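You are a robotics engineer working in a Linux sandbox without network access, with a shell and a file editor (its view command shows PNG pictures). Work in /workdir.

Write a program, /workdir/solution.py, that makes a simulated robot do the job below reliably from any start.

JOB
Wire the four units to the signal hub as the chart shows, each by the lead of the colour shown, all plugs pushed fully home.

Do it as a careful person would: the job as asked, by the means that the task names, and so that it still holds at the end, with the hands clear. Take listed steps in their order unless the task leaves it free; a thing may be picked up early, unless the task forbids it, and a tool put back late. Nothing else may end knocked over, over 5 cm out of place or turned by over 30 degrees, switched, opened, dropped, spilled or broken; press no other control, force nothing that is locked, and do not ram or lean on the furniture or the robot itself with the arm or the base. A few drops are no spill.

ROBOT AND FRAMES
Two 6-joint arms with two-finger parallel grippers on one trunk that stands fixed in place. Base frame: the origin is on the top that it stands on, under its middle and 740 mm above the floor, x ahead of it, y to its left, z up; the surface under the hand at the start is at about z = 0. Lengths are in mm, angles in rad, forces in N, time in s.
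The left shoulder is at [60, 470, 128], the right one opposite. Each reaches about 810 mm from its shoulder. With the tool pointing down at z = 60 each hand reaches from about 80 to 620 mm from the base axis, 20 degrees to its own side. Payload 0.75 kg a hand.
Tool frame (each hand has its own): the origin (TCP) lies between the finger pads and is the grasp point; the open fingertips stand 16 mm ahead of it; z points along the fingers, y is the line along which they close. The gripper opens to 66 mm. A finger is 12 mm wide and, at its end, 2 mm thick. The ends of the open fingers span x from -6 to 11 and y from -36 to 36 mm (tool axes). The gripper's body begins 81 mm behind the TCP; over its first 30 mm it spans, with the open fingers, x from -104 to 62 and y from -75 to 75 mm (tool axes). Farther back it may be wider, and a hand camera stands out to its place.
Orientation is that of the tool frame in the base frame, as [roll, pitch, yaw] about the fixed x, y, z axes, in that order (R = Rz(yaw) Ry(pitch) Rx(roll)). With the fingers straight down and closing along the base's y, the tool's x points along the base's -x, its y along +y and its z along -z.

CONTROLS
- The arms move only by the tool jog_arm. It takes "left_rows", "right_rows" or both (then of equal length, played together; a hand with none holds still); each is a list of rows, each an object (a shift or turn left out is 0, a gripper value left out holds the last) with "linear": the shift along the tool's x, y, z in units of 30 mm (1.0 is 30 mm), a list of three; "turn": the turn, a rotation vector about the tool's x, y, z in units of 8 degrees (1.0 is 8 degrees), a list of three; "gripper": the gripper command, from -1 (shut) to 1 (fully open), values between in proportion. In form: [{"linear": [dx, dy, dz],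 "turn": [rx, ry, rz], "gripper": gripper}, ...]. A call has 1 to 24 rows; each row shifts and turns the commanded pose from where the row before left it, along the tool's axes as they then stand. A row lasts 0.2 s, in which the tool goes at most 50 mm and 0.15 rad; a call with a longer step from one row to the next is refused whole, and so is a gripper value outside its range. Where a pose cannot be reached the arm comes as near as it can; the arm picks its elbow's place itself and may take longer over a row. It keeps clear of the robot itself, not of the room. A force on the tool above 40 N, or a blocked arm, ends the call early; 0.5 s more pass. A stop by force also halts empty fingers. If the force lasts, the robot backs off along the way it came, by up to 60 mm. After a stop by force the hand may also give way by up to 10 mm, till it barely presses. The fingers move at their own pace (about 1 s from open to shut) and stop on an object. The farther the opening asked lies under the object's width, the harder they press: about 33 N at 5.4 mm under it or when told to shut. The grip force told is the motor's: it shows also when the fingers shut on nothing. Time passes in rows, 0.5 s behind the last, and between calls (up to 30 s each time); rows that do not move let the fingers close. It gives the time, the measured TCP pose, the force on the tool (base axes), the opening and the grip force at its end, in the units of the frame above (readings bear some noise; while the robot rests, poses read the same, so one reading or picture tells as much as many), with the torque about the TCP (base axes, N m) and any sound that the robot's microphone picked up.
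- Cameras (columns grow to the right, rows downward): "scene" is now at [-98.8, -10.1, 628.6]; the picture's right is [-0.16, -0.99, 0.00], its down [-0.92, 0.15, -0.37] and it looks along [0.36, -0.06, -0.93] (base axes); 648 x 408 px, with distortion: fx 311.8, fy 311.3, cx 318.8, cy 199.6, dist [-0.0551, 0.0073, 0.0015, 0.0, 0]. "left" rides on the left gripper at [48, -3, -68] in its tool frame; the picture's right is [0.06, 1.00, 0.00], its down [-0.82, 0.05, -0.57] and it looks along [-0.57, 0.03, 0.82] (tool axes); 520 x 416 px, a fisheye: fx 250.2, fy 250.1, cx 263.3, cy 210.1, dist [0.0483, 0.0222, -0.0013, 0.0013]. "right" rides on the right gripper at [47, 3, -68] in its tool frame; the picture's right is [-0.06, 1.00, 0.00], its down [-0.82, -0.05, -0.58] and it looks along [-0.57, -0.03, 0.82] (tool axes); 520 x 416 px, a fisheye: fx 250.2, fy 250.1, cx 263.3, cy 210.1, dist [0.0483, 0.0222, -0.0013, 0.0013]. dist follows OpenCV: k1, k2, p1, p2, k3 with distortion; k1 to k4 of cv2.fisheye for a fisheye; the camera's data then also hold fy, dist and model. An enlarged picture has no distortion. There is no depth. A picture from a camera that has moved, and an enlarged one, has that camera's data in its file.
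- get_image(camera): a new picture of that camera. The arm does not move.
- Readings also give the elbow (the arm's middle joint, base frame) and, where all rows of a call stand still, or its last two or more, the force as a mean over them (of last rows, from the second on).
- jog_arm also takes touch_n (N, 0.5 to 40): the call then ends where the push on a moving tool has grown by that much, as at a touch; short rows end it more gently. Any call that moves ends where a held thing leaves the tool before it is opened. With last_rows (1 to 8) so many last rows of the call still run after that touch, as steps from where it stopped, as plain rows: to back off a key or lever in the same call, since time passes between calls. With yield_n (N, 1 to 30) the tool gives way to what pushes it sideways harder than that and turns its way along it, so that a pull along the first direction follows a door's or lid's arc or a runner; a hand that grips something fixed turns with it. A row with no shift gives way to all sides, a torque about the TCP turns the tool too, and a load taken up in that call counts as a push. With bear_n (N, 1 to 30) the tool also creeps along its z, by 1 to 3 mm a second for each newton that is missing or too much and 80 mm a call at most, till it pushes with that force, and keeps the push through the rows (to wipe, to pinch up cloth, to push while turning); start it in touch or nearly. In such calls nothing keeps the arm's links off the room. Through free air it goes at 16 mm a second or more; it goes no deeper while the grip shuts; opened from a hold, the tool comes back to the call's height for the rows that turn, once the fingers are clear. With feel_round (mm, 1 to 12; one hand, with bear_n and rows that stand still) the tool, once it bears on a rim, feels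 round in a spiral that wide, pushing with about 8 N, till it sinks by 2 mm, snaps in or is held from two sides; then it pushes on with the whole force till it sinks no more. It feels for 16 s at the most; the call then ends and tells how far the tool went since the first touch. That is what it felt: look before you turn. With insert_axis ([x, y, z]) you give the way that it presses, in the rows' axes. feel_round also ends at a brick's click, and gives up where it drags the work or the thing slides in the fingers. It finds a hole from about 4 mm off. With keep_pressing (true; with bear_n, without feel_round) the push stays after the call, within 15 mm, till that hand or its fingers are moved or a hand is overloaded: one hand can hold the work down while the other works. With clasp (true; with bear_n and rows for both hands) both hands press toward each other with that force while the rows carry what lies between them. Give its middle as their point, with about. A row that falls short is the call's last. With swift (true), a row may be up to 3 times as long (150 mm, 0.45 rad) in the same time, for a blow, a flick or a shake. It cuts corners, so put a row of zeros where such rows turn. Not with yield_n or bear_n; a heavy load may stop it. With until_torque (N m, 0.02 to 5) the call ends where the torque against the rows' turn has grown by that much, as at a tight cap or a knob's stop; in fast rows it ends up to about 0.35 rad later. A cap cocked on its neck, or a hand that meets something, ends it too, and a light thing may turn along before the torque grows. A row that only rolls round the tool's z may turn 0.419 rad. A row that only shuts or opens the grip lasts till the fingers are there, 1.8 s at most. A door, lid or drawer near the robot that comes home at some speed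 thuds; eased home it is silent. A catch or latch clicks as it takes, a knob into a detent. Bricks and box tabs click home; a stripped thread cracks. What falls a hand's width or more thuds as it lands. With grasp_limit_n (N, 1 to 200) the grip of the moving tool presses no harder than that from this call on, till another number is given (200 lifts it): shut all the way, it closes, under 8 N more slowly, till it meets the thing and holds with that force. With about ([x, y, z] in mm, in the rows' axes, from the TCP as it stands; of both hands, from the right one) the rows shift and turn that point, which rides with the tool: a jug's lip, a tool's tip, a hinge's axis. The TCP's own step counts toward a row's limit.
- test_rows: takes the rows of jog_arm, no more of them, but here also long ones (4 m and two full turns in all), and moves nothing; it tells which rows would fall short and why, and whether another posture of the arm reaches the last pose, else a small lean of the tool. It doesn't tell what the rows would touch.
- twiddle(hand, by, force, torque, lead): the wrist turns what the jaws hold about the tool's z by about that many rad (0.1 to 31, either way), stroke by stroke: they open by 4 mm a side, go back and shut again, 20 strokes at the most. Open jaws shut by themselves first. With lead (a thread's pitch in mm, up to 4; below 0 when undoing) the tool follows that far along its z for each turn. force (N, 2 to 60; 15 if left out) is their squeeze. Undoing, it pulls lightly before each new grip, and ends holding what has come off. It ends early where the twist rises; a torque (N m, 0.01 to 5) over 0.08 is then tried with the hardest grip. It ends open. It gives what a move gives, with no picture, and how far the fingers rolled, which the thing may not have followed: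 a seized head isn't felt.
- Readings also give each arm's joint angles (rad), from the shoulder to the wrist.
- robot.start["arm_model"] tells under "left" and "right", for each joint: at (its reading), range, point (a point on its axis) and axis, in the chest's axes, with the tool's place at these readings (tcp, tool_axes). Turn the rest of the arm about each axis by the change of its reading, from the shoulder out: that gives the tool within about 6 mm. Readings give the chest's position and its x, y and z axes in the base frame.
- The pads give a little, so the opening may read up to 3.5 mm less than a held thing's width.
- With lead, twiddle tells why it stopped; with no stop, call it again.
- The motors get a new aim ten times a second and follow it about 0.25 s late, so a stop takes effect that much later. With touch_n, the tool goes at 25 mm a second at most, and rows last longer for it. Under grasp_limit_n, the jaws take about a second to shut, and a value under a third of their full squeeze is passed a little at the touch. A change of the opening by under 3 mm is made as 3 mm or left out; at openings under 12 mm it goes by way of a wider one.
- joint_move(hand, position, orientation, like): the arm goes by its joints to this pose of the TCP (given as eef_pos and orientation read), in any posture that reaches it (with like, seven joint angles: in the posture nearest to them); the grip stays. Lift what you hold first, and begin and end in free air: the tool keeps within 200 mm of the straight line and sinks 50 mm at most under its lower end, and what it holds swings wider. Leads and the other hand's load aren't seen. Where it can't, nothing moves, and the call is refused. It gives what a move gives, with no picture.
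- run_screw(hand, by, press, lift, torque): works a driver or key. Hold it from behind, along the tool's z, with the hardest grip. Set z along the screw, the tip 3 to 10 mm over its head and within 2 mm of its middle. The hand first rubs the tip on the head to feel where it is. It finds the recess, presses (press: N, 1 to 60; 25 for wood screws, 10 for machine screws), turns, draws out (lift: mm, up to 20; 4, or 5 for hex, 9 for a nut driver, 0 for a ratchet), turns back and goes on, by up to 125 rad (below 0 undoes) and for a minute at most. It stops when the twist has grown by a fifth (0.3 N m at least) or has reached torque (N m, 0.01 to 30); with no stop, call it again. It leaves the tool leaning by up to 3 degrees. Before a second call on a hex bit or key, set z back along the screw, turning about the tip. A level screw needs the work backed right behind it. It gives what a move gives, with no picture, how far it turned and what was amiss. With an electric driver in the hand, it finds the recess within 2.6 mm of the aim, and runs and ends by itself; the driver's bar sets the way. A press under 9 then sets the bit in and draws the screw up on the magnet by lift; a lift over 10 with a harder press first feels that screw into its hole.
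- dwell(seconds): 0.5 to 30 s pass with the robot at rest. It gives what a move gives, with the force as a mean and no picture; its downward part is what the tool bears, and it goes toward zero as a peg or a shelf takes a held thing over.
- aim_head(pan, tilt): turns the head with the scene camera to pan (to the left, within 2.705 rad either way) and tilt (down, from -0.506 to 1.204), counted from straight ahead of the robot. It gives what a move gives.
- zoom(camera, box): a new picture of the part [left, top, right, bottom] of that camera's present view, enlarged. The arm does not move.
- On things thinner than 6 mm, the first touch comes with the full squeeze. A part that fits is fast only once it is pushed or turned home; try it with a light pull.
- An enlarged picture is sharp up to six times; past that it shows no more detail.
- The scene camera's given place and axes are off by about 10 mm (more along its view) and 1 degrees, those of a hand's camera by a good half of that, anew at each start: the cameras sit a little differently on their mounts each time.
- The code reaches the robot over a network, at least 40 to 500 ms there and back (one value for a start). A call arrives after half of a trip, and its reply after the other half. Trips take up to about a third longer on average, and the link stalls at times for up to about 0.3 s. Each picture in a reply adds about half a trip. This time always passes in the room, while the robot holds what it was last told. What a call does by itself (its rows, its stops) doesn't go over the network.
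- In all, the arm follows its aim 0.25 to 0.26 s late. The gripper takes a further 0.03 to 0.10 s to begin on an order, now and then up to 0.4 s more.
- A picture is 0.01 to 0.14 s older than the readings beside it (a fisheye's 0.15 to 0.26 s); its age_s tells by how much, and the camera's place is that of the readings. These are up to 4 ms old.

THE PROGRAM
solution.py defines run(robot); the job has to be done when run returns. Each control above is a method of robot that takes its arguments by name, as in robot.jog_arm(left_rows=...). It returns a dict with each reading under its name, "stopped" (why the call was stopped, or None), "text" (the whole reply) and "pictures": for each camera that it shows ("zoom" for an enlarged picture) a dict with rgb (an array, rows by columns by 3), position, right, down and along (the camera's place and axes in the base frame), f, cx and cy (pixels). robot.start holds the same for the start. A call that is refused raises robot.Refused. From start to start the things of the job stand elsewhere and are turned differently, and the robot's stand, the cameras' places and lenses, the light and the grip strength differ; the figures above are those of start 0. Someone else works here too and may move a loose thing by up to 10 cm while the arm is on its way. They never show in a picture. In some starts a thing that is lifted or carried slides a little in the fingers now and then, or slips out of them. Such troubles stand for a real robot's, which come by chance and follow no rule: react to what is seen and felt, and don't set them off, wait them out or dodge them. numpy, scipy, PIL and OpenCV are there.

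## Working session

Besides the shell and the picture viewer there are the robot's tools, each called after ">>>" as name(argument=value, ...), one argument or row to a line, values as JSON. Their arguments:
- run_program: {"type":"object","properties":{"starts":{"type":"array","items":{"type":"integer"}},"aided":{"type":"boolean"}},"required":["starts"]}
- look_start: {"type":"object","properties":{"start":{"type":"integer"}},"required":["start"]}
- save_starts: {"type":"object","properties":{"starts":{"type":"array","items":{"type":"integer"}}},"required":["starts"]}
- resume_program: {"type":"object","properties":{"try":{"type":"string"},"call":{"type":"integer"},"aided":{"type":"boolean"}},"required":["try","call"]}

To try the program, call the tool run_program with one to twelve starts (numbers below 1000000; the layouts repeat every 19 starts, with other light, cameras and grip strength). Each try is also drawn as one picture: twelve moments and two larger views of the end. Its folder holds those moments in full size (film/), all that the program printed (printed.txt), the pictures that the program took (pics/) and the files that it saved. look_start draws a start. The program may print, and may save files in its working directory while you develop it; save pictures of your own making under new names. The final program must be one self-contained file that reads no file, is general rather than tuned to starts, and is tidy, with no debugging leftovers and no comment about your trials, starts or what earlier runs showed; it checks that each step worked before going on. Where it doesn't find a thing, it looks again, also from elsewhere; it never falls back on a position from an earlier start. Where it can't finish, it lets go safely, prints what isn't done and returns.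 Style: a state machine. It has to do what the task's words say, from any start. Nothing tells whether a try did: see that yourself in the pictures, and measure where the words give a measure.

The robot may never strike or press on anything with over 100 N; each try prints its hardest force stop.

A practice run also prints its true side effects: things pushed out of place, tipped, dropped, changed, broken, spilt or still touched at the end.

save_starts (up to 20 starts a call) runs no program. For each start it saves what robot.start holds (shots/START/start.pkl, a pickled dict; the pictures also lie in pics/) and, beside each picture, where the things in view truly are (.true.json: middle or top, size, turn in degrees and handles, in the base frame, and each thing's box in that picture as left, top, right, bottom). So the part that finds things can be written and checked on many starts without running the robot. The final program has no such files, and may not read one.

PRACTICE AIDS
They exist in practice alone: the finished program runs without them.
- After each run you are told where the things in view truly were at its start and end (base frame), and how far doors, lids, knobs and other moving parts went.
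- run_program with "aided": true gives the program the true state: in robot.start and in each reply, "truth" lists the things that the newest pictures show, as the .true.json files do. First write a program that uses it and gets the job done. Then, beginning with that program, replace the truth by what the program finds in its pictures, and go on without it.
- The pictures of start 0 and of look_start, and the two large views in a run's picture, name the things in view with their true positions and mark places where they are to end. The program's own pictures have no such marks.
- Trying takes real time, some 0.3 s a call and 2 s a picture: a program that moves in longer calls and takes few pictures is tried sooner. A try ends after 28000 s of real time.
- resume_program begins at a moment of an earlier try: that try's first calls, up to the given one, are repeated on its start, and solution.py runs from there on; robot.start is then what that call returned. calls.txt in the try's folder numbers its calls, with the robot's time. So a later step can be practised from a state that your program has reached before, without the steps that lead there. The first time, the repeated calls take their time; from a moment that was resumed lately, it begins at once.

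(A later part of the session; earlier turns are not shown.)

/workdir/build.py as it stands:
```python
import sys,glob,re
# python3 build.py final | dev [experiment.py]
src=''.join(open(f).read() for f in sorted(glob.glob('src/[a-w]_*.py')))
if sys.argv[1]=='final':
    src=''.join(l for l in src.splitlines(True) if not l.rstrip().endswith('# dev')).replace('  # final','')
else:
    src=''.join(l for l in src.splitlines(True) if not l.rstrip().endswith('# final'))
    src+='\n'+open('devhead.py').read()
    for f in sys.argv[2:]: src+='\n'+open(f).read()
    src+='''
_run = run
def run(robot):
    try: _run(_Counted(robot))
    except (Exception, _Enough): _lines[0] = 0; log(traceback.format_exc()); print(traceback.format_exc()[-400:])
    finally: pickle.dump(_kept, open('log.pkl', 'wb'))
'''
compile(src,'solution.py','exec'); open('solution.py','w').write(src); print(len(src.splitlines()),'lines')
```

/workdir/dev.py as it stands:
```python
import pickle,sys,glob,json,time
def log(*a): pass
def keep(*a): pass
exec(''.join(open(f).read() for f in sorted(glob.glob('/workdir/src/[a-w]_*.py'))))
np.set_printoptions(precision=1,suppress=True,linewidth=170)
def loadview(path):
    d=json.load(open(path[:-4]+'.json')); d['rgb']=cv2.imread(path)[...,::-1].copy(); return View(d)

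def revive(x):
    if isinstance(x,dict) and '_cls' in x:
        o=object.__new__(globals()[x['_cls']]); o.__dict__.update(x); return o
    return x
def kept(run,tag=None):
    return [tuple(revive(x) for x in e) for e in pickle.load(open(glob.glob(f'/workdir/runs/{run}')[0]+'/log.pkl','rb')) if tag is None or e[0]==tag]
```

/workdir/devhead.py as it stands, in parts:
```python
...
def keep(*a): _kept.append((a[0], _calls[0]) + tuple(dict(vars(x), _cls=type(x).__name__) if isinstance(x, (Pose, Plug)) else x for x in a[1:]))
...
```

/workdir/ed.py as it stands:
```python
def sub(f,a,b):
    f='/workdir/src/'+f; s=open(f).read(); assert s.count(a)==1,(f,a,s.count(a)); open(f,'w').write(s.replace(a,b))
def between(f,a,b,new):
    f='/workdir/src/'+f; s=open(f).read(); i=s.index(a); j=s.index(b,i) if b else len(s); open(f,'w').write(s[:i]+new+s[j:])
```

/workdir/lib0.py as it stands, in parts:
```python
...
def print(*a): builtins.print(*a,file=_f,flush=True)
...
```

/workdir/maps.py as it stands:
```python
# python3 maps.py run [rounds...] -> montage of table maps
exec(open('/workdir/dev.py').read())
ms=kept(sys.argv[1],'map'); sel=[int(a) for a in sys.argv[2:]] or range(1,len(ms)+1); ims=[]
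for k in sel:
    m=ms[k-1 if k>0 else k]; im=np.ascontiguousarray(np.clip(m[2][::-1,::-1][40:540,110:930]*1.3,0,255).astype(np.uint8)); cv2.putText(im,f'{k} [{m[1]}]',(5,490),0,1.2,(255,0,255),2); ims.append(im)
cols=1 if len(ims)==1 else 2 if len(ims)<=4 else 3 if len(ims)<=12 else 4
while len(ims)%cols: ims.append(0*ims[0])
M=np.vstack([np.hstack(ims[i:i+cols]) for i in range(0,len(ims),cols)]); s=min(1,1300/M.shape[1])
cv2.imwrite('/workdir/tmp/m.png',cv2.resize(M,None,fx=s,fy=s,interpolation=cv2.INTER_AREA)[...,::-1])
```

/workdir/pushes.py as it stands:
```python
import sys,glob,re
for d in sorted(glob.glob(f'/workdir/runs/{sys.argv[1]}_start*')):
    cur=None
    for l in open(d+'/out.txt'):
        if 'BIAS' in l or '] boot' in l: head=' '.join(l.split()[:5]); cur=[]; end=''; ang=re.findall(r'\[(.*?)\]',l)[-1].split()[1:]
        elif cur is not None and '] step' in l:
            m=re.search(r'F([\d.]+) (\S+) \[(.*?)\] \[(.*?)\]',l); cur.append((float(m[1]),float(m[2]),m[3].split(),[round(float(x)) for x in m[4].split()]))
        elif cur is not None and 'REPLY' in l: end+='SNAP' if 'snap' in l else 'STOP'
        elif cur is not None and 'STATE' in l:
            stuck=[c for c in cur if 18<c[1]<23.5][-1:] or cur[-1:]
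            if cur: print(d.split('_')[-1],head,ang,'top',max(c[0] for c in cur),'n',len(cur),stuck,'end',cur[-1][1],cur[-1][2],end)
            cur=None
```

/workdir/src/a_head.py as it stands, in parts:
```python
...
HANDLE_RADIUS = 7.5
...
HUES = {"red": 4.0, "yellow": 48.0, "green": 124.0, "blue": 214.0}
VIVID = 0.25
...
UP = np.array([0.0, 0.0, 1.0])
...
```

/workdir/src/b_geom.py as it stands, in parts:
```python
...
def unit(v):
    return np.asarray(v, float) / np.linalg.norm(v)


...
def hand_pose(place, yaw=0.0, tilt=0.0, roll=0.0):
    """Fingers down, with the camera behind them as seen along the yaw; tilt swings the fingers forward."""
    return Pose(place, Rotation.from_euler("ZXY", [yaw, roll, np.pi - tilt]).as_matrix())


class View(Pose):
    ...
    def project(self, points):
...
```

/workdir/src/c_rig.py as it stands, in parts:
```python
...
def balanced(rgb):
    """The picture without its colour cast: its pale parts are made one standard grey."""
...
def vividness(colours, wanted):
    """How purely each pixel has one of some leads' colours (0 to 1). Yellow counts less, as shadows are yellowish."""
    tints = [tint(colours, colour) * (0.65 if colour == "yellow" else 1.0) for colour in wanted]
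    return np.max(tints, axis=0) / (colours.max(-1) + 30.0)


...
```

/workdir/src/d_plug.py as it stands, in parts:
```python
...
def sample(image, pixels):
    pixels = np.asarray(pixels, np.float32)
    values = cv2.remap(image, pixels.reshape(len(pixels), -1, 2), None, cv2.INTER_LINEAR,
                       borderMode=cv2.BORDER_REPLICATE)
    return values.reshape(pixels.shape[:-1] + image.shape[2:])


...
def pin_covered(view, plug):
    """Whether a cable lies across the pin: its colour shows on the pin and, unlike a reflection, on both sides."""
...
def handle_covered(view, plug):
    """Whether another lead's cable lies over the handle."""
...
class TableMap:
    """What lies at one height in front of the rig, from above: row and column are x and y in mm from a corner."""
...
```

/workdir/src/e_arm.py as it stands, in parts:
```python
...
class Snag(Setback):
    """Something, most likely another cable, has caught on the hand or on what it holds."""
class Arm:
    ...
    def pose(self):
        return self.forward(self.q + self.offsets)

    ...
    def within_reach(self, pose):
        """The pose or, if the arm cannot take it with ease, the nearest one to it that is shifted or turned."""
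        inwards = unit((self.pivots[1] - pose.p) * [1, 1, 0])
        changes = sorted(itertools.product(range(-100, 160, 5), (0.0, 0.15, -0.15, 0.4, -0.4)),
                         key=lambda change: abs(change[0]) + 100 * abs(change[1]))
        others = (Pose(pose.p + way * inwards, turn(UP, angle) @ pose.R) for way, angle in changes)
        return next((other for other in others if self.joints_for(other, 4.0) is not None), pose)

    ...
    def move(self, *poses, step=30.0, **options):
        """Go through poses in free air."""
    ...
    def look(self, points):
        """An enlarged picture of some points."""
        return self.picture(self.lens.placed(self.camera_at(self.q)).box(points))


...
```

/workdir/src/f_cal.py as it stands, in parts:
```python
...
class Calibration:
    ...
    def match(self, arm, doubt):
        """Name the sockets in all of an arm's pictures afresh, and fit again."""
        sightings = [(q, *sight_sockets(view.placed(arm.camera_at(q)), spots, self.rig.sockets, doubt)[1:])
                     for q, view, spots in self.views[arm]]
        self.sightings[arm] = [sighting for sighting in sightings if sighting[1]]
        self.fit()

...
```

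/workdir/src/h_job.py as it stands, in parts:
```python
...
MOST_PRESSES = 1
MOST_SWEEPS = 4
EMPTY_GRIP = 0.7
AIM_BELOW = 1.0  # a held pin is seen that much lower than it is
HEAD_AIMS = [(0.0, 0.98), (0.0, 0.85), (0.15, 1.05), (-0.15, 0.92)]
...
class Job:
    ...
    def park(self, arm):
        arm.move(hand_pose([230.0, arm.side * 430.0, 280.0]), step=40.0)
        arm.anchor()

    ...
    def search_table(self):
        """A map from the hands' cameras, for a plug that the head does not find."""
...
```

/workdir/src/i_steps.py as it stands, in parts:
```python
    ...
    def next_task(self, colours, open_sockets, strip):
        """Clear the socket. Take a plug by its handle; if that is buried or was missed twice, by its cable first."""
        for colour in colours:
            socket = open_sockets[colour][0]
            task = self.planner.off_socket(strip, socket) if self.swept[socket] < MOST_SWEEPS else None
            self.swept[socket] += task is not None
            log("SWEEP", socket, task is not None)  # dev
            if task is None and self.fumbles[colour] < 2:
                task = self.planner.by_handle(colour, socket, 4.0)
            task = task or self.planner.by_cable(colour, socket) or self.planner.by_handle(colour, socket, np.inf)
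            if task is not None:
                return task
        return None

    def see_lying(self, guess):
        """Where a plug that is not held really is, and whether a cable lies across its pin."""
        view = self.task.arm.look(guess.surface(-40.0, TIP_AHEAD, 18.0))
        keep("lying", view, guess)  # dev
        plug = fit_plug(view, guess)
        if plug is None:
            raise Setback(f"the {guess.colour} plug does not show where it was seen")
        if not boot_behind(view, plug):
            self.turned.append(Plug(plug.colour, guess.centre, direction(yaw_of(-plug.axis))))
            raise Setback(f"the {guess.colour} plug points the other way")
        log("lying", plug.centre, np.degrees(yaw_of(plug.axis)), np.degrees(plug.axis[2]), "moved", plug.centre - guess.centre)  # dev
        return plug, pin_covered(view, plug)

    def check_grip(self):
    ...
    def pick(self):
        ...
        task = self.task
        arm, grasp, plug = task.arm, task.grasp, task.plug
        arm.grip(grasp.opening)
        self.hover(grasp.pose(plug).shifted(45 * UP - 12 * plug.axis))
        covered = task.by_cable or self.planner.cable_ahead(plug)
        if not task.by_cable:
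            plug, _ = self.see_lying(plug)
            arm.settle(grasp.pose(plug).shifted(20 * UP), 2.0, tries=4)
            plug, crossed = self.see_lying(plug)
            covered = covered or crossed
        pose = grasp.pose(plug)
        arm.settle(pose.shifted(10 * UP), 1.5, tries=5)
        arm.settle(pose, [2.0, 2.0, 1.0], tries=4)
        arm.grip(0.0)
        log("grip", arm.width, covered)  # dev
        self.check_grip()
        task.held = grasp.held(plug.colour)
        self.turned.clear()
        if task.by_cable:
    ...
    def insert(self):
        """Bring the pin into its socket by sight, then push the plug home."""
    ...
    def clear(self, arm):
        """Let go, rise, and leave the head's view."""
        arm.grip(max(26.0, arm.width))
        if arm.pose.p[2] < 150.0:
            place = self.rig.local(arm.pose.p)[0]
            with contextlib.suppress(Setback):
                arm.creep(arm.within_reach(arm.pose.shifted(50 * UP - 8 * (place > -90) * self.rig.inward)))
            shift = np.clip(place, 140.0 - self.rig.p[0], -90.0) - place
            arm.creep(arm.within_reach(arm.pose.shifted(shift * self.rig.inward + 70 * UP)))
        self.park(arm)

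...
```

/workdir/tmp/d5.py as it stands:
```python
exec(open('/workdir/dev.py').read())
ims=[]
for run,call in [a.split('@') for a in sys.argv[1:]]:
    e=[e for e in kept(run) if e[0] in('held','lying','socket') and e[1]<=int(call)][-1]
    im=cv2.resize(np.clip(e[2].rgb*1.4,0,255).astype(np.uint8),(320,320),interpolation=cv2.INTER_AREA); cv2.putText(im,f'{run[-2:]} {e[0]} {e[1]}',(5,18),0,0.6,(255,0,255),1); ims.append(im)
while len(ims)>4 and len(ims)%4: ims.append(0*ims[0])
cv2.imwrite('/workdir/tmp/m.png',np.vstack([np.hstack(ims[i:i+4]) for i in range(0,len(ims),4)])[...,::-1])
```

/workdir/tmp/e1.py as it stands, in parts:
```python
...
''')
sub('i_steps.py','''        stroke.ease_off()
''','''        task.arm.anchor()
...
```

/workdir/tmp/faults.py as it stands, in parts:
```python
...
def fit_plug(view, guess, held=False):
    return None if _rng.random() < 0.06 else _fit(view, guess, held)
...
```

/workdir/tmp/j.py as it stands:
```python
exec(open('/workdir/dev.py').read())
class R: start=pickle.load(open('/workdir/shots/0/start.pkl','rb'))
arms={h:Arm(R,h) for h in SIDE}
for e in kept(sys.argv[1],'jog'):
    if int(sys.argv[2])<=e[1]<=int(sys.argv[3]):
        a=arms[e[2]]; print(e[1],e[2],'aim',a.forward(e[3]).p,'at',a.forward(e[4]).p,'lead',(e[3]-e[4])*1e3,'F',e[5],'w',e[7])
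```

```bash
cd /workdir && python3 summ.py 046 | grep -A1 'start77' | cut -c1-1500; python3 pushes.py 046 | grep 'start77' | cut -c1-200; grep -n 'REPLY stopped' runs/046_start77/out.txt | cut -c1-260; grep ROUND runs/046_start77/out.txt | sed 's/.*{/{/' | cut -c1-90; cat > tmp/sm.py <<'E'
exec(open('/workdir/dev.py').read())
ims=[]
for run,k in (('046_start77',0),('046_start77',3),('046_start81',0),('046_start81',3)):
    m=kept(run,'search')[k]; ims.append(np.ascontiguousarray(m[2][::-1,::-1][40:540,110:930]))
M=np.vstack([np.hstack(ims[:2]),np.hstack(ims[2:])]); cv2.imwrite('/workdir/tmp/m.png',cv2.resize(M,None,fx=.75,fy=.75,interpolation=cv2.INTER_AREA)[...,::-1])
E
python3 tmp/sm.py
```

```text
start77 All plugs are home. 
    <<16:sockets or chart cannot be>> <<111:hands' views of sockets do>> | Lred>N(24,0,0,-55) | Rblu>6 e0 snap 14 | Rblu>N(22,-13,-30,0) | Rblu>N(24,0,0,-55) | Lblu>0 e0 snap 17 | Lgre>N | Lred>5(22,0,15,-7) <<510:a cable rides on plug>> | Rgre>7 <<523:green plug does not show where>> | Rgre>7(22,0,15,0) <<538:green plug does not show where>> | Lred>N(24,0,0,-55) | Lgre>N(24,0,0,-55) | Rgre>7 e0 snap 14 | Rgre>2 e1 snap 17 | Lyel>4(22,0,-15,0) e2 snap 14 | Lyel>1 <<858:a cable rides on plug>> <866:40N> <<867:left arm was held up on its wa>> <870:40N> <<871:left arm was held up on its wa>> | Lyel>N(24,0,0,-55) | Lyel>1 e0 snap 14 | Lred>5 e0 snap 14 | Lred>N(24,0,0,-55) <1075:tug> <<1076:left arm was held up on its wa>> | Lred>N | Rred>3(22,0,15,0) e2 snap 20
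start77 [292] BIAS right blue 6 ['-0.1', '-0.'] top 14.0 n 11 [(11.0, 22.0, ['0.4', '-0.2'], [-20, -8, 2])] end 32.4 ['-0.2', '0.6'] SNAP
start77 [419] BIAS left blue 0 ['-0.1', '0.'] top 17.0 n 11 [(14.0, 21.7, ['-1.', '0.2'], [-18, 4, 1])] end 31.6 ['-0.5', '0.5'] SNAP
start77 [650] BIAS right green 7 ['-0.1', '0.1'] top 14.0 n 12 [(8.0, 22.0, ['-0.1', '-0.1'], [-16, -3, 0])] end 33.1 ['-0.2', '0.3'] SNAP
start77 [736] BIAS right green 2 ['0.2', '0.2'] top 17.0 n 9 [(14.0, 22.3, ['0.6', '0.3'], [-22, -12, 0])] end 32.5 ['0.2', '0.3'] SNAP
start77 [818] BIAS left yellow 4 ['0.1', '0.3'] top 14.0 n 14 [(14.0, 22.9, ['0.1', '-0.'], [-16, 2, -1])] end 32.0 ['0.2', '0.2'] SNAP
start77 [964] BIAS left yellow 1 ['0.2', '0.1'] top 14.0 n 10 [(11.0, 21.1, ['-0.7', '-0.'], [-18, 9, 3])] end 31.6 ['-0.4', '0.1'] SNAP
start77 [1024] BIAS left red 5 ['0.1', '0.1'] top 14.0 n 10 [(11.0, 21.3, ['0.', '-0.3'], [-20, 6, 2])] end 31.6 ['-0.3', '0.6'] SNAP
start77 [1175] BIAS right red 3 ['0.3', '-0.1'] top 20.0 n 12 [(17.0, 21.1, ['0.5', '1.'], [-20, -5, -1])] end 32.0 ['0.4', '0.5'] SNAP
668:[866]    REPLY stopped in row 3 (left hand): the force on the tool passed its limit at 40 N (the readings are from after the stop); the commanded pose is now the measured one ['stopped in row 3 (left hand): the force on the tool passed its limit at 40 N (t
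673:[870]    REPLY stopped in row 3 (left hand): the force on the tool passed its limit at 51 N (the readings are from after the stop); the commanded pose is now the measured one ['stopped in row 3 (left hand): the force on the tool passed its limit at 51 N (t
857:[1075]    REPLY stopped in row 12 (left hand): the force on the tool changed by as much as was asked; the commanded pose now lies on the row's line, as far along as the tool got ["stopped in row 12 (left hand): the force on the tool changed by as much as w
{}
{}
{6: 31.0}
{6: 30.5}
{6: 31.0}
{0: 31.5, 6: 31.0}
{0: 31.5, 6: 31.0}
{0: 31.5, 6: 31.0}
{0: 31.5, 6: 31.0}
{0: 31.5, 6: 31.0}
{0: 31.5, 6: 31.0}
{0: 31.5, 6: 31.0}
{0: 31.5, 6: 31.0, 7: 32.0}
{0: 31.5, 2: 33.0, 6: 31.0, 7: 32.0}
{0: 31.5, 2: 33.0, 4: 29.5, 6: 30.5, 7: 32.0}
{0: 31.5, 2: 33.0, 4: 29.0, 6: 30.5, 7: 32.0}
{0: 31.5, 2: 33.0, 4: 29.0, 6: 30.5, 7: 32.5}
{0: 31.5, 1: 31.5, 2: 33.0, 4: 29.0, 6: 30.5, 7: 32.5}
{0: 31.5, 1: 32.0, 2: 32.5, 4: 29.0, 5: 29.5, 6: 30.5, 7: 32.5}
{0: 31.5, 1: 32.0, 2: 33.0, 4: 29.5, 5: 29.5, 6: 30.5, 7: 32.0}
{0: 31.5, 1: 32.0, 2: 33.0, 4: 28.5, 5: 29.5, 6: 30.5, 7: 32.0}
{0: 31.5, 1: 32.0, 2: 33.0, 3: 32.0, 4: 29.0, 5: 29.5, 6: 30.5, 7: 32.0}
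```

View /workdir/tmp/m.png

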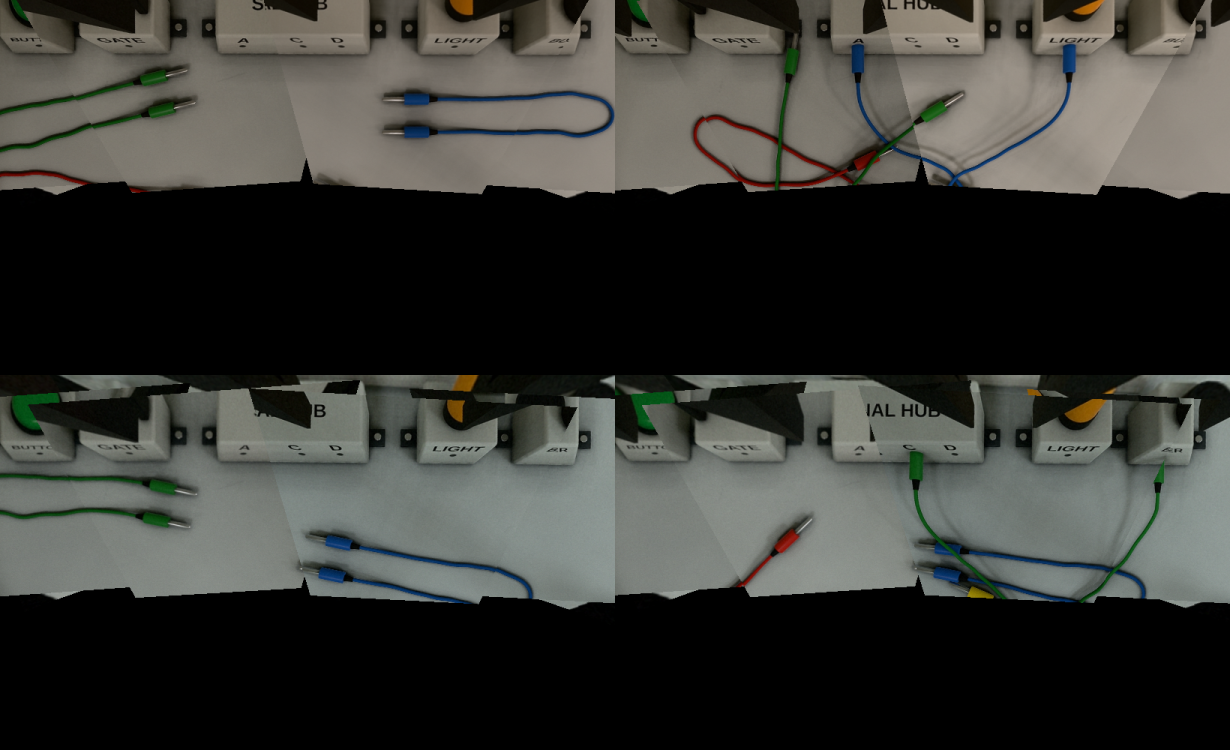

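```bash
cd /workdir && cat > tmp/e4.py <<'E'
import sys; sys.path.insert(0,'/workdir')
from ed import *
between('h_job.py','    def search_table','    # ---- states','''    def search_table(self):
        """A map from the hands' cameras, for a plug that the head does not find."""
        rows = {170.0: [], self.rig.p[0] - 140.0: [], self.rig.p[0] - 30.0: []}
        for arm in self.arms:
            for y, x in itertools.product(arm.side * np.array([330.0, 110.0]), rows):
                arm.move(arm.within_reach(hand_pose([x, y, 220.0])))
                rows[x].append(arm.look([[x + dx, y + dy, 0.0] for dx in (-150, 30) for dy in (-130, 0, 130)]))
            self.park(arm)
        return TableMap([view for x in sorted(rows) for view in rows[x]], self.rig, HANDLE_RADIUS)

''')
E
python3 tmp/e4.py; sed -n '655,680p' runs/046_start77/out.txt | cut -c1-150; python3 tmp/j.py 046_start77 850 876 | cut -c1-170; python3 tmp/d5.py 046_start77@852 046_start77@858; cp tmp/m.png tmp/m1.png; grep -n 'ROUND' runs/046_start77/out.txt | cut -c1-24 | sed -n 14,17p; python3 maps.py 046_start77 15 16; python3 -c "
import cv2,numpy as np
a,b=cv2.imread('tmp/m1.png'),cv2.imread('tmp/m.png'); a=np.hstack([a,np.zeros((a.shape[0],b.shape[1]-a.shape[1],3),np.uint8)]); cv2.imwrite('tmp/m.png',np.vstack([a,b]))"
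```

```text
[853] settle 2 [-0.7 -0.7 -0.1]
[854] grip 13.7 True
[858] fit yellow 58 58 29 12 12 14
[858] fit yellow 58 58 29 12 12 14
[858] fit yellow 58 58 29 12 12 14
[858] held [-1.3  0.5 12.3] [-43.8   0.6  30. ] 22.65
[858] SETBACK a cable rides on the plug
[858] STATE recover
[858] STATE put_back
[858] STATE set_down
[861] settle 3 [ 2.  -0.1  0.2]
[862] settle 1 [-0.8 -2.3  0.7]
[862] STATE withdraw
[866]    REPLY stopped in row 3 (left hand): the force on the tool passed its limit at 40 N (the readings are from after the stop); the commanded pose
[867] ANCHOR 8.71 [237.9   8.1 128.6] None
[867] SETBACK the left arm was held up on its way
[867] STATE recover
[867] STATE withdraw
[870]    REPLY stopped in row 3 (left hand): the force on the tool passed its limit at 51 N (the readings are from after the stop); the commanded pose
[871] ANCHOR 4.44 [259.1  -2.9 197.8] None
[871] SETBACK the left arm was held up on its way
[871] STATE recover
[871] STATE withdraw
[874] STATE choose
[876] ROUND 16 home [0, 2, 4, 6, 7] {0: 31.5, 2: 33.0, 4: 29.0, 6: 30.5, 7: 32.0}
[900] SEARCH
850 left aim [218.8 -37.2  45.3] at [218.8 -32.1  26.9] lead [  1.5 -31.8  -6.1  -0.5  -1.3  -0.9] F [  2.2 -14.9  -3.5] w 25.5
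851 left aim [220.  -40.5  51.3] at [219.1 -32.9  30.6] lead [  1.8 -30.1 -15.7  -3.9  -1.3   2.7] F [ 0.4  1.7 -5.1] w 25.5
852 left aim [219.7 -36.9  25. ] at [218.8 -34.6  21.2] lead [  0.   -1.4 -10.   -2.5   4.   -5.3] F [ 0.4 -1.2  4. ] w 25.5
853 left aim [220.7 -37.6  25.4] at [218.8 -34.3  19.8] lead [ -1.4  -1.5 -16.   -2.3   6.8   0.4] F [-0.7 12.3  2.3] w 25.5
854 left aim [220.7 -37.6  25.4] at [218.8 -34.5  19.9] lead [ -3.1  -3.7 -12.8   1.9   2.7  -1.7] F [-1.3  8.6  3. ] w 13.7
855 left aim [171.  -36.3  40.7] at [191.2 -32.1  25.4] lead [ 37.4 -36.    8.9   8.9   4.8   7.3] F [  7.4 -17.8  -3.6] w 13.7
856 left aim [170.8 -34.3 100.9] at [194.4 -28.2  76.8] lead [ 41.  -42.4 -13.8  20.5  20.2   0.9] F [  9.3 -10.4  -8.1] w 13.7
859 left aim [174.6 -36.6  52.9] at [189.4 -34.2  49.2] lead [ 27.5 -15.9  14.2   3.3  -9.6   2.5] F [ 4.5 -2.8  2.3] w 13.7
860 left aim [195.5 -28.3  59.7] at [199.3 -24.5  42.2] lead [  5.6 -34.8  -1.4   8.   -0.2   0.4] F [  3.  -17.6  -3. ] w 13.7
861 left aim [191.1 -35.5  69.9] at [196.6 -28.7  48.3] lead [  9.7 -35.6 -13.3   7.4   2.8  -2.7] F [ 1.8 -1.7 -5. ] w 13.7
862 left aim [192.7 -33.1  35.8] at [195.8 -31.1  31.7] lead [ 6.5 -7.7 -0.5 -0.7 -1.2 -4.7] F [ 1.3 -1.6  2.7] w 13.7
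863 left aim [192.7 -33.1  35.8] at [197.  -30.8  31.5] lead [ 8.2 -8.1 -1.2  1.6 -0.6 -6.4] F [1.9 2.4 0.2] w 25.5
864 left aim [198.1 -33.9  94.5] at [197.5 -27.8  69.9] lead [ -1.  -35.8 -22.4   4.    6.   -9.5] F [ 1.  -2.4 -5.4] w 25.5
865 left aim [198.2 -29.  152.8] at [210.3 -24.5 123.2] lead [ 22.4 -42.6 -28.    7.   21.5  -6.3] F [  5.9  -8.9 -10.3] w 26.6
866 left aim [228.3 434.7 284.5] at [236.1  12.  131.9] lead [-1138.3 -1068.    646.3   406.9   400.8 -1254.6] F [ 4.7 -2.8 -6.3] w 27.4
868 left aim [237.4   9.9 143.5] at [240.8   9.5 130.9] lead [  7.2 -22.   -6.1  -0.2  14.7  -2.4] F [ 3.3 -7.6  1.7] w 31.8
869 left aim [241.5   9.2 192.7] at [248.6   7.9 167.1] lead [ 14.2 -38.3 -22.4  -1.   31.2   5.4] F [  6.8  -7.8 -15.5] w 32.9
870 left aim [248.5   9.5 248.7] at [259.8   0.8 200. ] lead [ 21.3 -60.1 -61.3 -13.9  75.6   0.7] F [  4.5 -12.6   1.9] w 42.5
872 left aim [260.7   0.9 212.5] at [259.8   0.5 199.9] lead [ -1.  -17.8 -11.7  -2.5   2.   -1.3] F [ 0.1  1.5 -2.9] w 35.9
873 left aim [228.3 434.7 284.5] at [230.4 432.  282.2] lead [-14.8  -9.7  -2.2   2.3   7.2 -12.2] F [ 5.5 -1.1  3.3] w 35.5
531:[753] ROUND 14 home 
637:[840] ROUND 15 home 
679:[876] ROUND 16 home 
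694:[920] ROUND 17 home 
```

View /workdir/tmp/m.png

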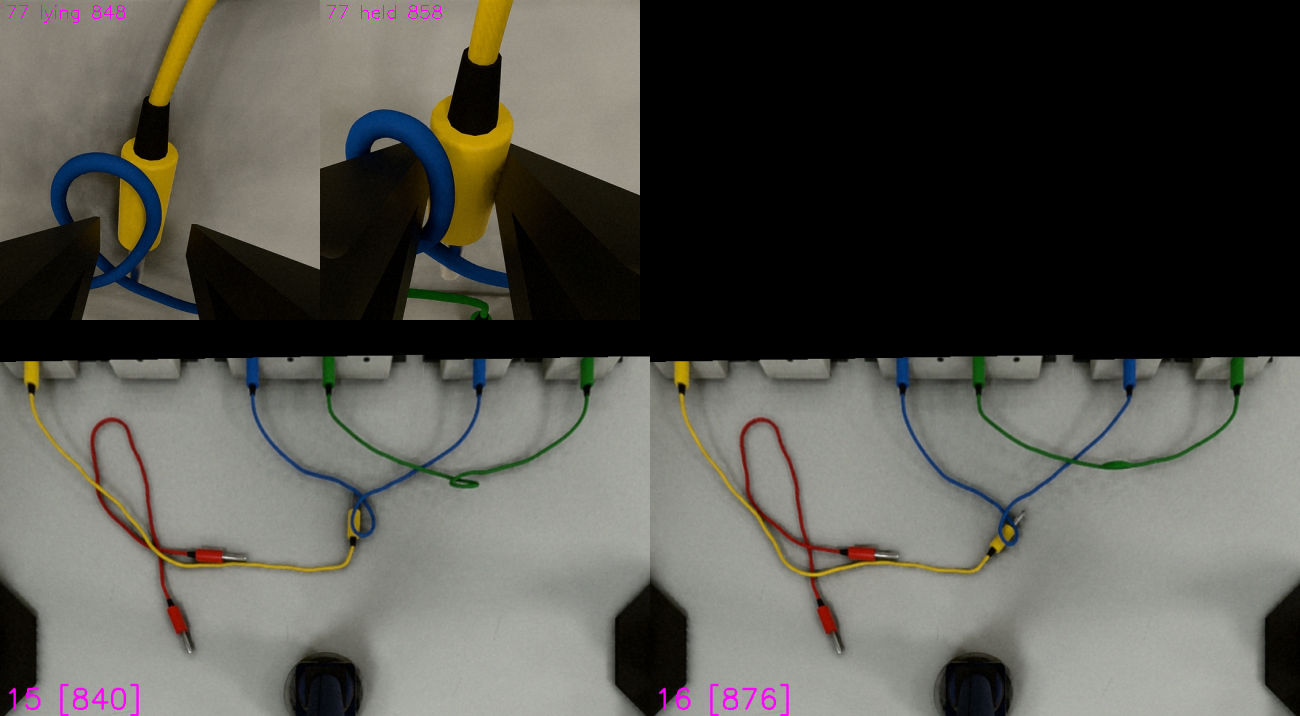

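```bash
cd /workdir && cat > tmp/tugs.py <<'E'
exec(open('/workdir/dev.py').read())
import re,os,collections
from multiprocessing import Pool
cv2.setNumThreads(1)
def one(d):
    run=os.path.basename(d); out=[]; tugs=[]
    L=open(d+'/out.txt').read().split('\n')
    ks=kept(run,'lying'); state=''; task=''
    for i,l in enumerate(L):
        if 'STATE' in l: state=l.split()[-1]
        if '] TASK' in l: task='cable' if 'ahead=-55' in l else 'handle'
        if 'REPLY stopped' in l and ('passed its limit' in l or 'changed by' in l):
            m=re.search(r'limit at (\d+)',l); tugs.append((run,l.split()[0],state,task,m[1] if m else 'tug'))
        m=re.match(r'\[(\d+)\] grip',l)
        if m and task=='handle':
            end=next((j for j in range(i+1,len(L)) if 'ROUND' in L[j]),len(L)); txt='\n'.join(L[i:end])
            e=[e for e in ks if e[1]<=int(m[1])][-1]
            p=fit_plug(e[2],e[3]) or e[3]; view=e[2]
            across=unit(np.cross(p.axis,p.centre-view.p))
            px=view.project([p.centre+a*p.axis+s*across for a in np.linspace(-12,12,25) for s in np.linspace(-5,5,11)])
            sh=np.mean(vividness(sample(balanced(view.rgb),px),[c for c in HUES if c!=p.colour])>VIVID)
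            sb=re.search(r'SETBACK (.*)',txt)
            out.append((run,e[1],round(float(sh),2),sb[1][:22] if sb else 'ok','REPLY stopped' in txt and ('limit' in txt or 'changed by' in txt)))
    return out,tugs
ds=[d for d in sorted(glob.glob('/workdir/runs/0[34]*_start*')) if int(os.path.basename(d)[:3])>=33 and os.path.exists(d+'/log.pkl') and os.path.basename(d)[:3] not in('042','043','044')]
with Pool(3) as p: res=p.map(one,ds)
pickle.dump(res,open('/workdir/tmp/tugs.pkl','wb'))
print(len(ds),'runs')
for _,t in res:
    for x in t: print(*x)
c=collections.Counter(('0' if o[2]<0.02 else '<.1' if o[2]<=0.1 else '<.25' if o[2]<.25 else 'more',o[3]=='ok',o[4]) for r,_ in res for o in r)
print(sorted(c.items()))
E
time python3 tmp/tugs.py
```

```text
64 runs
033_start38 [621] pick cable 40
033_start45 [589] pick handle 44
033_start52 [375] press handle 40
033_start52 [903] lay_down cable 40
033_start54 [351] pick handle 40
033_start54 [606] lay_down cable 40
034_start44 [627] withdraw handle tug
034_start44 [650] insert handle tug
034_start44 [660] withdraw handle tug
034_start44 [663] withdraw handle tug
034_start44 [665] withdraw handle tug
034_start44 [669] withdraw handle tug
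034_start47 [393] withdraw handle tug
034_start47 [397] withdraw handle tug
034_start47 [635] insert handle tug
034_start47 [653] lay_down cable tug
034_start47 [683] insert handle tug
034_start50 [404] lay_down cable tug
034_start50 [412] withdraw cable tug
034_start50 [415] withdraw cable tug
034_start50 [454] lay_down cable tug
034_start50 [495] lay_down cable tug
034_start50 [503] withdraw cable tug
034_start50 [506] withdraw cable tug
034_start50 [508] withdraw cable tug
034_start50 [512] withdraw cable tug
034_start50 [541] withdraw handle tug
034_start64 [533] insert handle tug
034_start67 [494] insert handle tug
034_start67 [622] insert handle tug
034_start67 [631] withdraw handle tug
034_start71 [233] lay_down cable tug
034_start71 [515] withdraw handle tug
034_start71 [518] withdraw handle tug
034_start71 [520] withdraw handle tug
034_start71 [632] insert handle tug
035_start59 [368] withdraw handle 40
035_start61 [391] pick handle 40
041_start1033 [485] insert handle tug
041_start1045 [338] lay_down cable 40
045_start102 [508] lay_down handle tug
045_start114 [674] insert handle 40
045_start95 [331] withdraw cable 40
046_start77 [866] withdraw handle 40
046_start77 [870] withdraw handle 51
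046_start77 [1075] lay_down cable tug
046_start78 [679] lay_down cable 40
[(('0', False, False), 68), (('0', False, True), 14), (('0', True, False), 687), (('<.1', False, False), 2), (('<.1', False, True), 1), (('<.1', True, False), 4), (('<.25', False, False), 1), (('<.25', True, False), 2), (('more', False, False), 8), (('more', False, True), 2), (('more', True, False), 2)]
real	1m33.215s
user	2m52.637s
sys	0m6.736s
```

```bash
cd /workdir && for a in "035_start59 361 372" "045_start95 324 336" "045_start114 668 682" "046_start78 673 686"; do echo $a; python3 tmp/j.py $a | cut -c1-170 | sed 's/  */ /g'; done; python3 summ.py 045 | grep -A1 'start95\|start114' | cut -c1-700
```

```text
035_start59 361 372
362 right aim [321.9 -61.9 38.5] at [315.2 -58.5 39.3] lead [-16. 0.7 0. 1.6 -4.7 4.1] F [-3.1 -4.5 6.9] w 13.7
363 right aim [326.1 -66.6 34.5] at [316.4 -59.3 35.1] lead [-24.7 -0.5 3.9 0.1 -0.2 -1.4] F [-3.7 -0.7 7.1] w 13.7
364 right aim [328.9 -70.9 35. ] at [319.6 -63.9 32.8] lead [-22.9 -3.3 0.5 -2.9 6. -6.9] F [1.1 6.4 7.4] w 13.7
365 right aim [329.8 -68.7 22.3] at [319.9 -63.2 25.1] lead [-22. 5. 0.6 -3.7 -7.1 -0.8] F [-2. 4.7 12.2] w 13.7
366 right aim [329.5 -68.7 18.2] at [320.3 -63.2 24.9] lead [-21.5 12.8 0.2 -1.4 -9.4 -2.2] F [-5.1 -2.3 14.5] w 13.7
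367 right aim [328.4 -68.7 14. ] at [320.7 -62.7 23.4] lead [-21.3 15.1 4.4 4.5 -12. -3.2] F [-7.3 -5.8 16.6] w 13.7
368 right aim [328.4 -68.7 14. ] at [321.8 -62.9 21. ] lead [-19.9 10.9 3.8 6.4 -6.9 -2.1] F [-2.1 -4. -1.5] w 18.2
369 right aim [323.5 -59.9 81.3] at [317.9 -66.7 57.2] lead [ -3.1 -29.2 -40.2 -6.3 11.2 -16.4] F [ 1.1 2.1 -5.1] w 16.3
370 right aim [318.9 -64.8 137. ] at [315.7 -68.5 114.6] lead [ -1.4 -26.7 -38.6 -6.9 11. -7.2] F [ 2. 3.9 -4.5] w 16.3
371 right aim [ 216.7 -430.1 282.7] at [ 218.9 -428.6 282.7] lead [-19. -14.3 8.1 10.9 -3.6 -19.6] F [4.7 1.3 3.3] w 16.3
045_start95 324 336
324 left aim [161.5 0.8 89.8] at [173.2 5.8 86.4] lead [ 107.4 53. -88.7 -201.6 86.7 2070.4] F [-2.9 14. -2. ] w 3.0
325 left aim [161.5 0.8 89.8] at [159.7 1.7 82. ] lead [ -1.8 -2.3 -22.6 -5. 20.3 28.3] F [-0.8 7.7 -3.1] w 3.0
326 left aim [162.5 1.6 36.6] at [160.5 1.7 32.2] lead [ -2.8 -13.6 7.9 -3.1 -6.5 7.6] F [-0.9 3.3 1.8] w 3.0
327 left aim [161.5 4. 20. ] at [160.3 3.8 20. ] lead [-3.9 -5. 7.5 3.1 -8.5 0.7] F [ 1.4 -9.4 9.6] w 3.0
328 left aim [161.5 4. 20. ] at [160. 3.6 20.5] lead [-3.7 -4.7 9. 0.9 -9.8 11.9] F [-0.6 5.2 -0.7] w 22.2
329 left aim [161.2 0.7 80.9] at [159.8 5.5 58. ] lead [ -1.6 -33.2 -26.3 -0.1 16. 9.5] F [ 1.1 -7.5 -5.6] w 22.2
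330 left aim [160.5 4.3 138.2] at [157.4 2.7 110.7] lead [ -5.7 -35. -34.6 -6.2 38.8 38.8] F [ 1.7 -14.7 -10.5] w 22.2
331 left aim [232.8 433. 284. ] at [152.8 7.1 112.3] lead [-1195.3 -1329.9 1037.2 126. -107.1 -2354.4] F [-0.4 4.7 0.1] w 26.3
333 left aim [153.9 5. 122.4] at [154.7 7.3 112.8] lead [ 2.3 -18.2 -5.8 0. -4.1 -2.6] F [-0.7 3.1 -0.6] w 25.5
334 left aim [154.4 11.6 172.7] at [153.6 11.6 154.2] lead [ 0.2 -37. -5.6 -4.8 -2.8 0.2] F [ 0.6 -1.6 -5.1] w 25.5
335 left aim [147.5 46. 233.6] at [149.9 41.5 219.1] lead [ 5.9 -43.2 16.8 -1.9 -7.8 5.7] F [ 1.9 -18.2 4. ] w 25.5
336 left aim [232.8 433. 284. ] at [232.9 431.2 280.9] lead [-15.6 -9.7 -4.7 5.3 -1.9 -20.4] F [ 3.2 -0.8 5.3] w 25.5
045_start114 668 682
668 left aim [148.3 -79.6 24. ] at [150.7 -77.6 21.7] lead [ 3.2 -0.3 -8.6 6. 4.2 -0.4] F [0.8 7.8 3.5] w 25.9
669 left aim [148.3 -79.6 24. ] at [149. -78. 21.6] lead [ 2. 1. -10.4 0.6 8.4 0.3] F [0. 2.7 5.2] w 14.1
670 left aim [151. -83.2 44.8] at [150.8 -77.9 25.2] lead [ 0.1 -30.8 -8. -0.3 -0.2 2.7] F [-0.1 -7.9 -3.7] w 14.0
671 left aim [151.4 -81.1 105. ] at [153. -76.8 77.8] lead [ 2.5 -43.5 -10.1 2.5 0.4 -0.6] F [ 1.4 -4.5 -6.7] w 14.0
674 left aim [190.8 35.8 97.4] at [188.5 -38. 86.6] lead [ -15. -175.1 238.8 -8.5 51.4 257.7] F [ 3.2 -4.8 -3.9] w 13.8
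676 left aim [186.9 -43.4 101.9] at [190.8 -41.4 89.5] lead [ 7. -20.9 -5.9 4.2 5.5 3.1] F [ 2.2 -4.4 -3.7] w 13.8
677 left aim [154.1 -80.5 93. ] at [157.3 -75.6 83.9] lead [ 4.5 -9.5 -11.8 5. -6. -4.7] F [ 1. 13.8 -2. ] w 13.6
678 left aim [155.3 -79.7 54.7] at [154.5 -76.9 49.4] lead [-0.5 -5.5 -6.3 -3.1 -3.3 -1.3] F [ 0. -0.5 3.4] w 13.6
679 left aim [155.4 -80. 37. ] at [154.2 -76.5 31.2] lead [-1. -4.4 -9.7 -3.1 -1.6 0.8] F [ 0.2 -0.9 3.1] w 13.6
680 left aim [155.4 -80. 37. ] at [154.4 -76.9 30.4] lead [ -0.2 -5.5 -10.6 -3.8 2.7 2.2] F [-0.2 -0.3 3.2] w 25.7
681 left aim [155.8 -80.3 95.6] at [154.9 -75. 72.1] lead [ -0.7 -32.8 -16.1 -1.4 1.3 -1.5] F [-0.5 -5.7 -3.9] w 25.6
682 left aim [156.3 -76.3 157.4] at [156.8 -73.7 132.4] lead [ 2.5 -28.7 -28. -2.6 14.5 0.9] F [ 0.6 -2.1 -5.4] w 25.6
046_start78 673 686
673 left aim [256.2 92.1 27.2] at [256.8 92.5 26.3] lead [ 1.1 -5.8 5.4 0.9 -6.2 -3.8] F [ 0.6 -0.4 4.4] w 31.5
674 left aim [260.8 84.1 44.8] at [258.4 88.4 31.2] lead [ 0.1 -27.2 -8.8 0.4 0.5 -3.2] F [-1.5 2.3 -3.9] w 31.5
675 left aim [259.4 87.5 23. ] at [259. 88.2 21.8] lead [ 0.2 -6.3 4.3 -0.4 -8. -3.7] F [ 0.4 -2.1 4.7] w 31.5
676 left aim [259.4 87.5 23. ] at [260.6 89.6 21.6] lead [ 4.2 -6.2 3.1 1.6 -8.5 -0.9] F [0. 2.5 6.8] w 3.6
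677 left aim [308.9 49.7 39.3] at [303.8 51.9 32.7] lead [ -5.4 -4.3 -20. -2.3 3.3 3. ] F [-6.1 6.5 0.4] w 3.4
678 left aim [308.2 51. 99.3] at [306.3 55. 75.4] lead [ -0.5 -34. -28.5 5.3 13.3 9.5] F [ 1.5 -2.2 -6. ] w 3.4
679 left aim [268.1 175. 86.9] at [283.9 82.1 75.4] lead [ 47.8 -322.6 518.9 -252.2 -209.1 3398.5] F [-1.1 -1. -2.8] w 3.6
681 left aim [286.2 77.3 84.6] at [284.1 78.2 75.6] lead [ -3.7 -16.3 -6.5 1.3 3.3 9.3] F [ 0.5 -0.2 -2.1] w 3.6
682 left aim [308.6 53. 85.8] at [306.8 55.7 78.1] lead [ -2.8 -1.8 -26.2 7.6 11.1 -6.9] F [-10.6 16.2 -2.6] w 3.1
683 left aim [309.6 55.2 51. ] at [307.9 56. 48.6] lead [-1.9 -2.2 -6. -0.4 -0.3 -3.9] F [ 1.2 -1.3 3.7] w 3.1
684 left aim [309.8 54.7 34.3] at [308.3 55. 32.7] lead [ -2.5 -8.8 8.3 -0.2 -11.6 -7.8] F [ 0.2 -2.4 3.5] w 3.1
685 left aim [309.8 54.7 34.3] at [306.5 55.1 29.6] lead [-5. -8.3 -3.9 -1.1 -1.8 -8.1] F [-5.3 6.8 2.2] w 26.0
686 left aim [308.9 53.2 89.9] at [305.9 56.9 66.6] lead [ -1.8 -38.4 -19.6 2.5 6. 1.1] F [ 5.1 -8.8 -4.6] w 26.2
start95 All plugs are home. 
    | Rblu>6 e0 snap 14 | Lblu>0(12,-13,-15,0) e2 snap 17 | Lgre>N | Rgre>7 e0 snap 17 | Lgre>N(24,0,0,-55) <331:40N> <<332:left arm was held up on its wa>> | Rgre>2 e1 snap 20 | Lred>5 e4 snap 14 | Lred>N | Rred>3(22,13,0,0) e0 snap 17 | Ryel>N | Lyel>4 e0 snap 17 | Lyel>N(24,0,0,-55) | Lyel>1(22,0,15,-12) e0 snap 17
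--
start114 All plugs are home. 
    | Rblu>6 e0 snap 14 | Lblu>0(12,-13,-15,0) e0 snap 17 | Lgre>N | Rgre>7 e0 snap 17 | Rgre>2(22,13,-15,-7) <<329:plug lies badly in fingers>> | Rgre>2 e4 snap 17 | Lred>5 e0 snap 14 | Lred>N | Rred>3 e0 snap 14 | Lyel>4(22,0,0,5) <<554:yellow plug points other w>> | Ryel>N | Lyel>4 e2 snap 14 | Lyel>1 <674:40N> <<675:left arm was held up on its wa>> | Lyel>N(24,0,0,-55) | Lyel>1 e0 snap 17
```

```bash
cd /workdir && cat > tmp/e5.py <<'E'
import sys; sys.path.insert(0,'/workdir')
from ed import *
sub('i_steps.py','''        """Where a plug that is not held really is, and whether a cable lies across its pin."""
''','''        """Where a plug that is not held really is, and the picture that shows it."""
''')
sub('i_steps.py','''        return plug, pin_covered(view, plug)
''','''        return plug, view
''')
sub('i_steps.py','''            plug, crossed = self.see_lying(plug)
            covered = covered or crossed
''','''            plug, view = self.see_lying(plug)
            if handle_covered(view, plug) and self.fumbles[plug.colour] < MOST_FUMBLES:
                raise Snag("a cable lies on the plug")
            covered = covered or pin_covered(view, plug)
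''')
sub('i_steps.py','''self.fumbles[colour] < 2:''','''self.fumbles[colour] < MOST_FUMBLES:''')
sub('h_job.py','''MOST_SWEEPS = 4
''','''MOST_SWEEPS = 4
MOST_FUMBLES = 2
''')
sub('i_steps.py','''        """Let go, rise, and leave the head's view."""''','''        """Let go, rise slowly till any cable has slid off the fingers, and leave the head's view."""''')
sub('i_steps.py','''        if arm.pose.p[2] < 150.0:
''','''        if arm.pose.p[2] < 180.0:
''')
sub('i_steps.py','''shift * self.rig.inward + 70 * UP)))''','''shift * self.rig.inward + (220 - arm.pose.p[2]) * UP)))''')
E
python3 tmp/e5.py; cp -r src src_bak9; cat > tmp/faults2.py <<'E'
_plugs = TableMap.plugs
_round = [0]
def _blind(self, colour, known):
    if len(self.views) == 2 and _round[0] in (1, 6, 11):
        return []
    return _plugs(self, colour, known)
TableMap.plugs = _blind
_map = Job.map_table
def _map_table(self):
    _round[0] += 1
    return _map(self)
Job.map_table = _map_table
_search = Job.search_table
def _search_table(self):
    table = _search(self); log("SEARCH"); keep("search", table.rgb)
    return table
Job.search_table = _search_table
E
python3 build.py dev tmp/faults2.py
```

```text
1927 lines
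```

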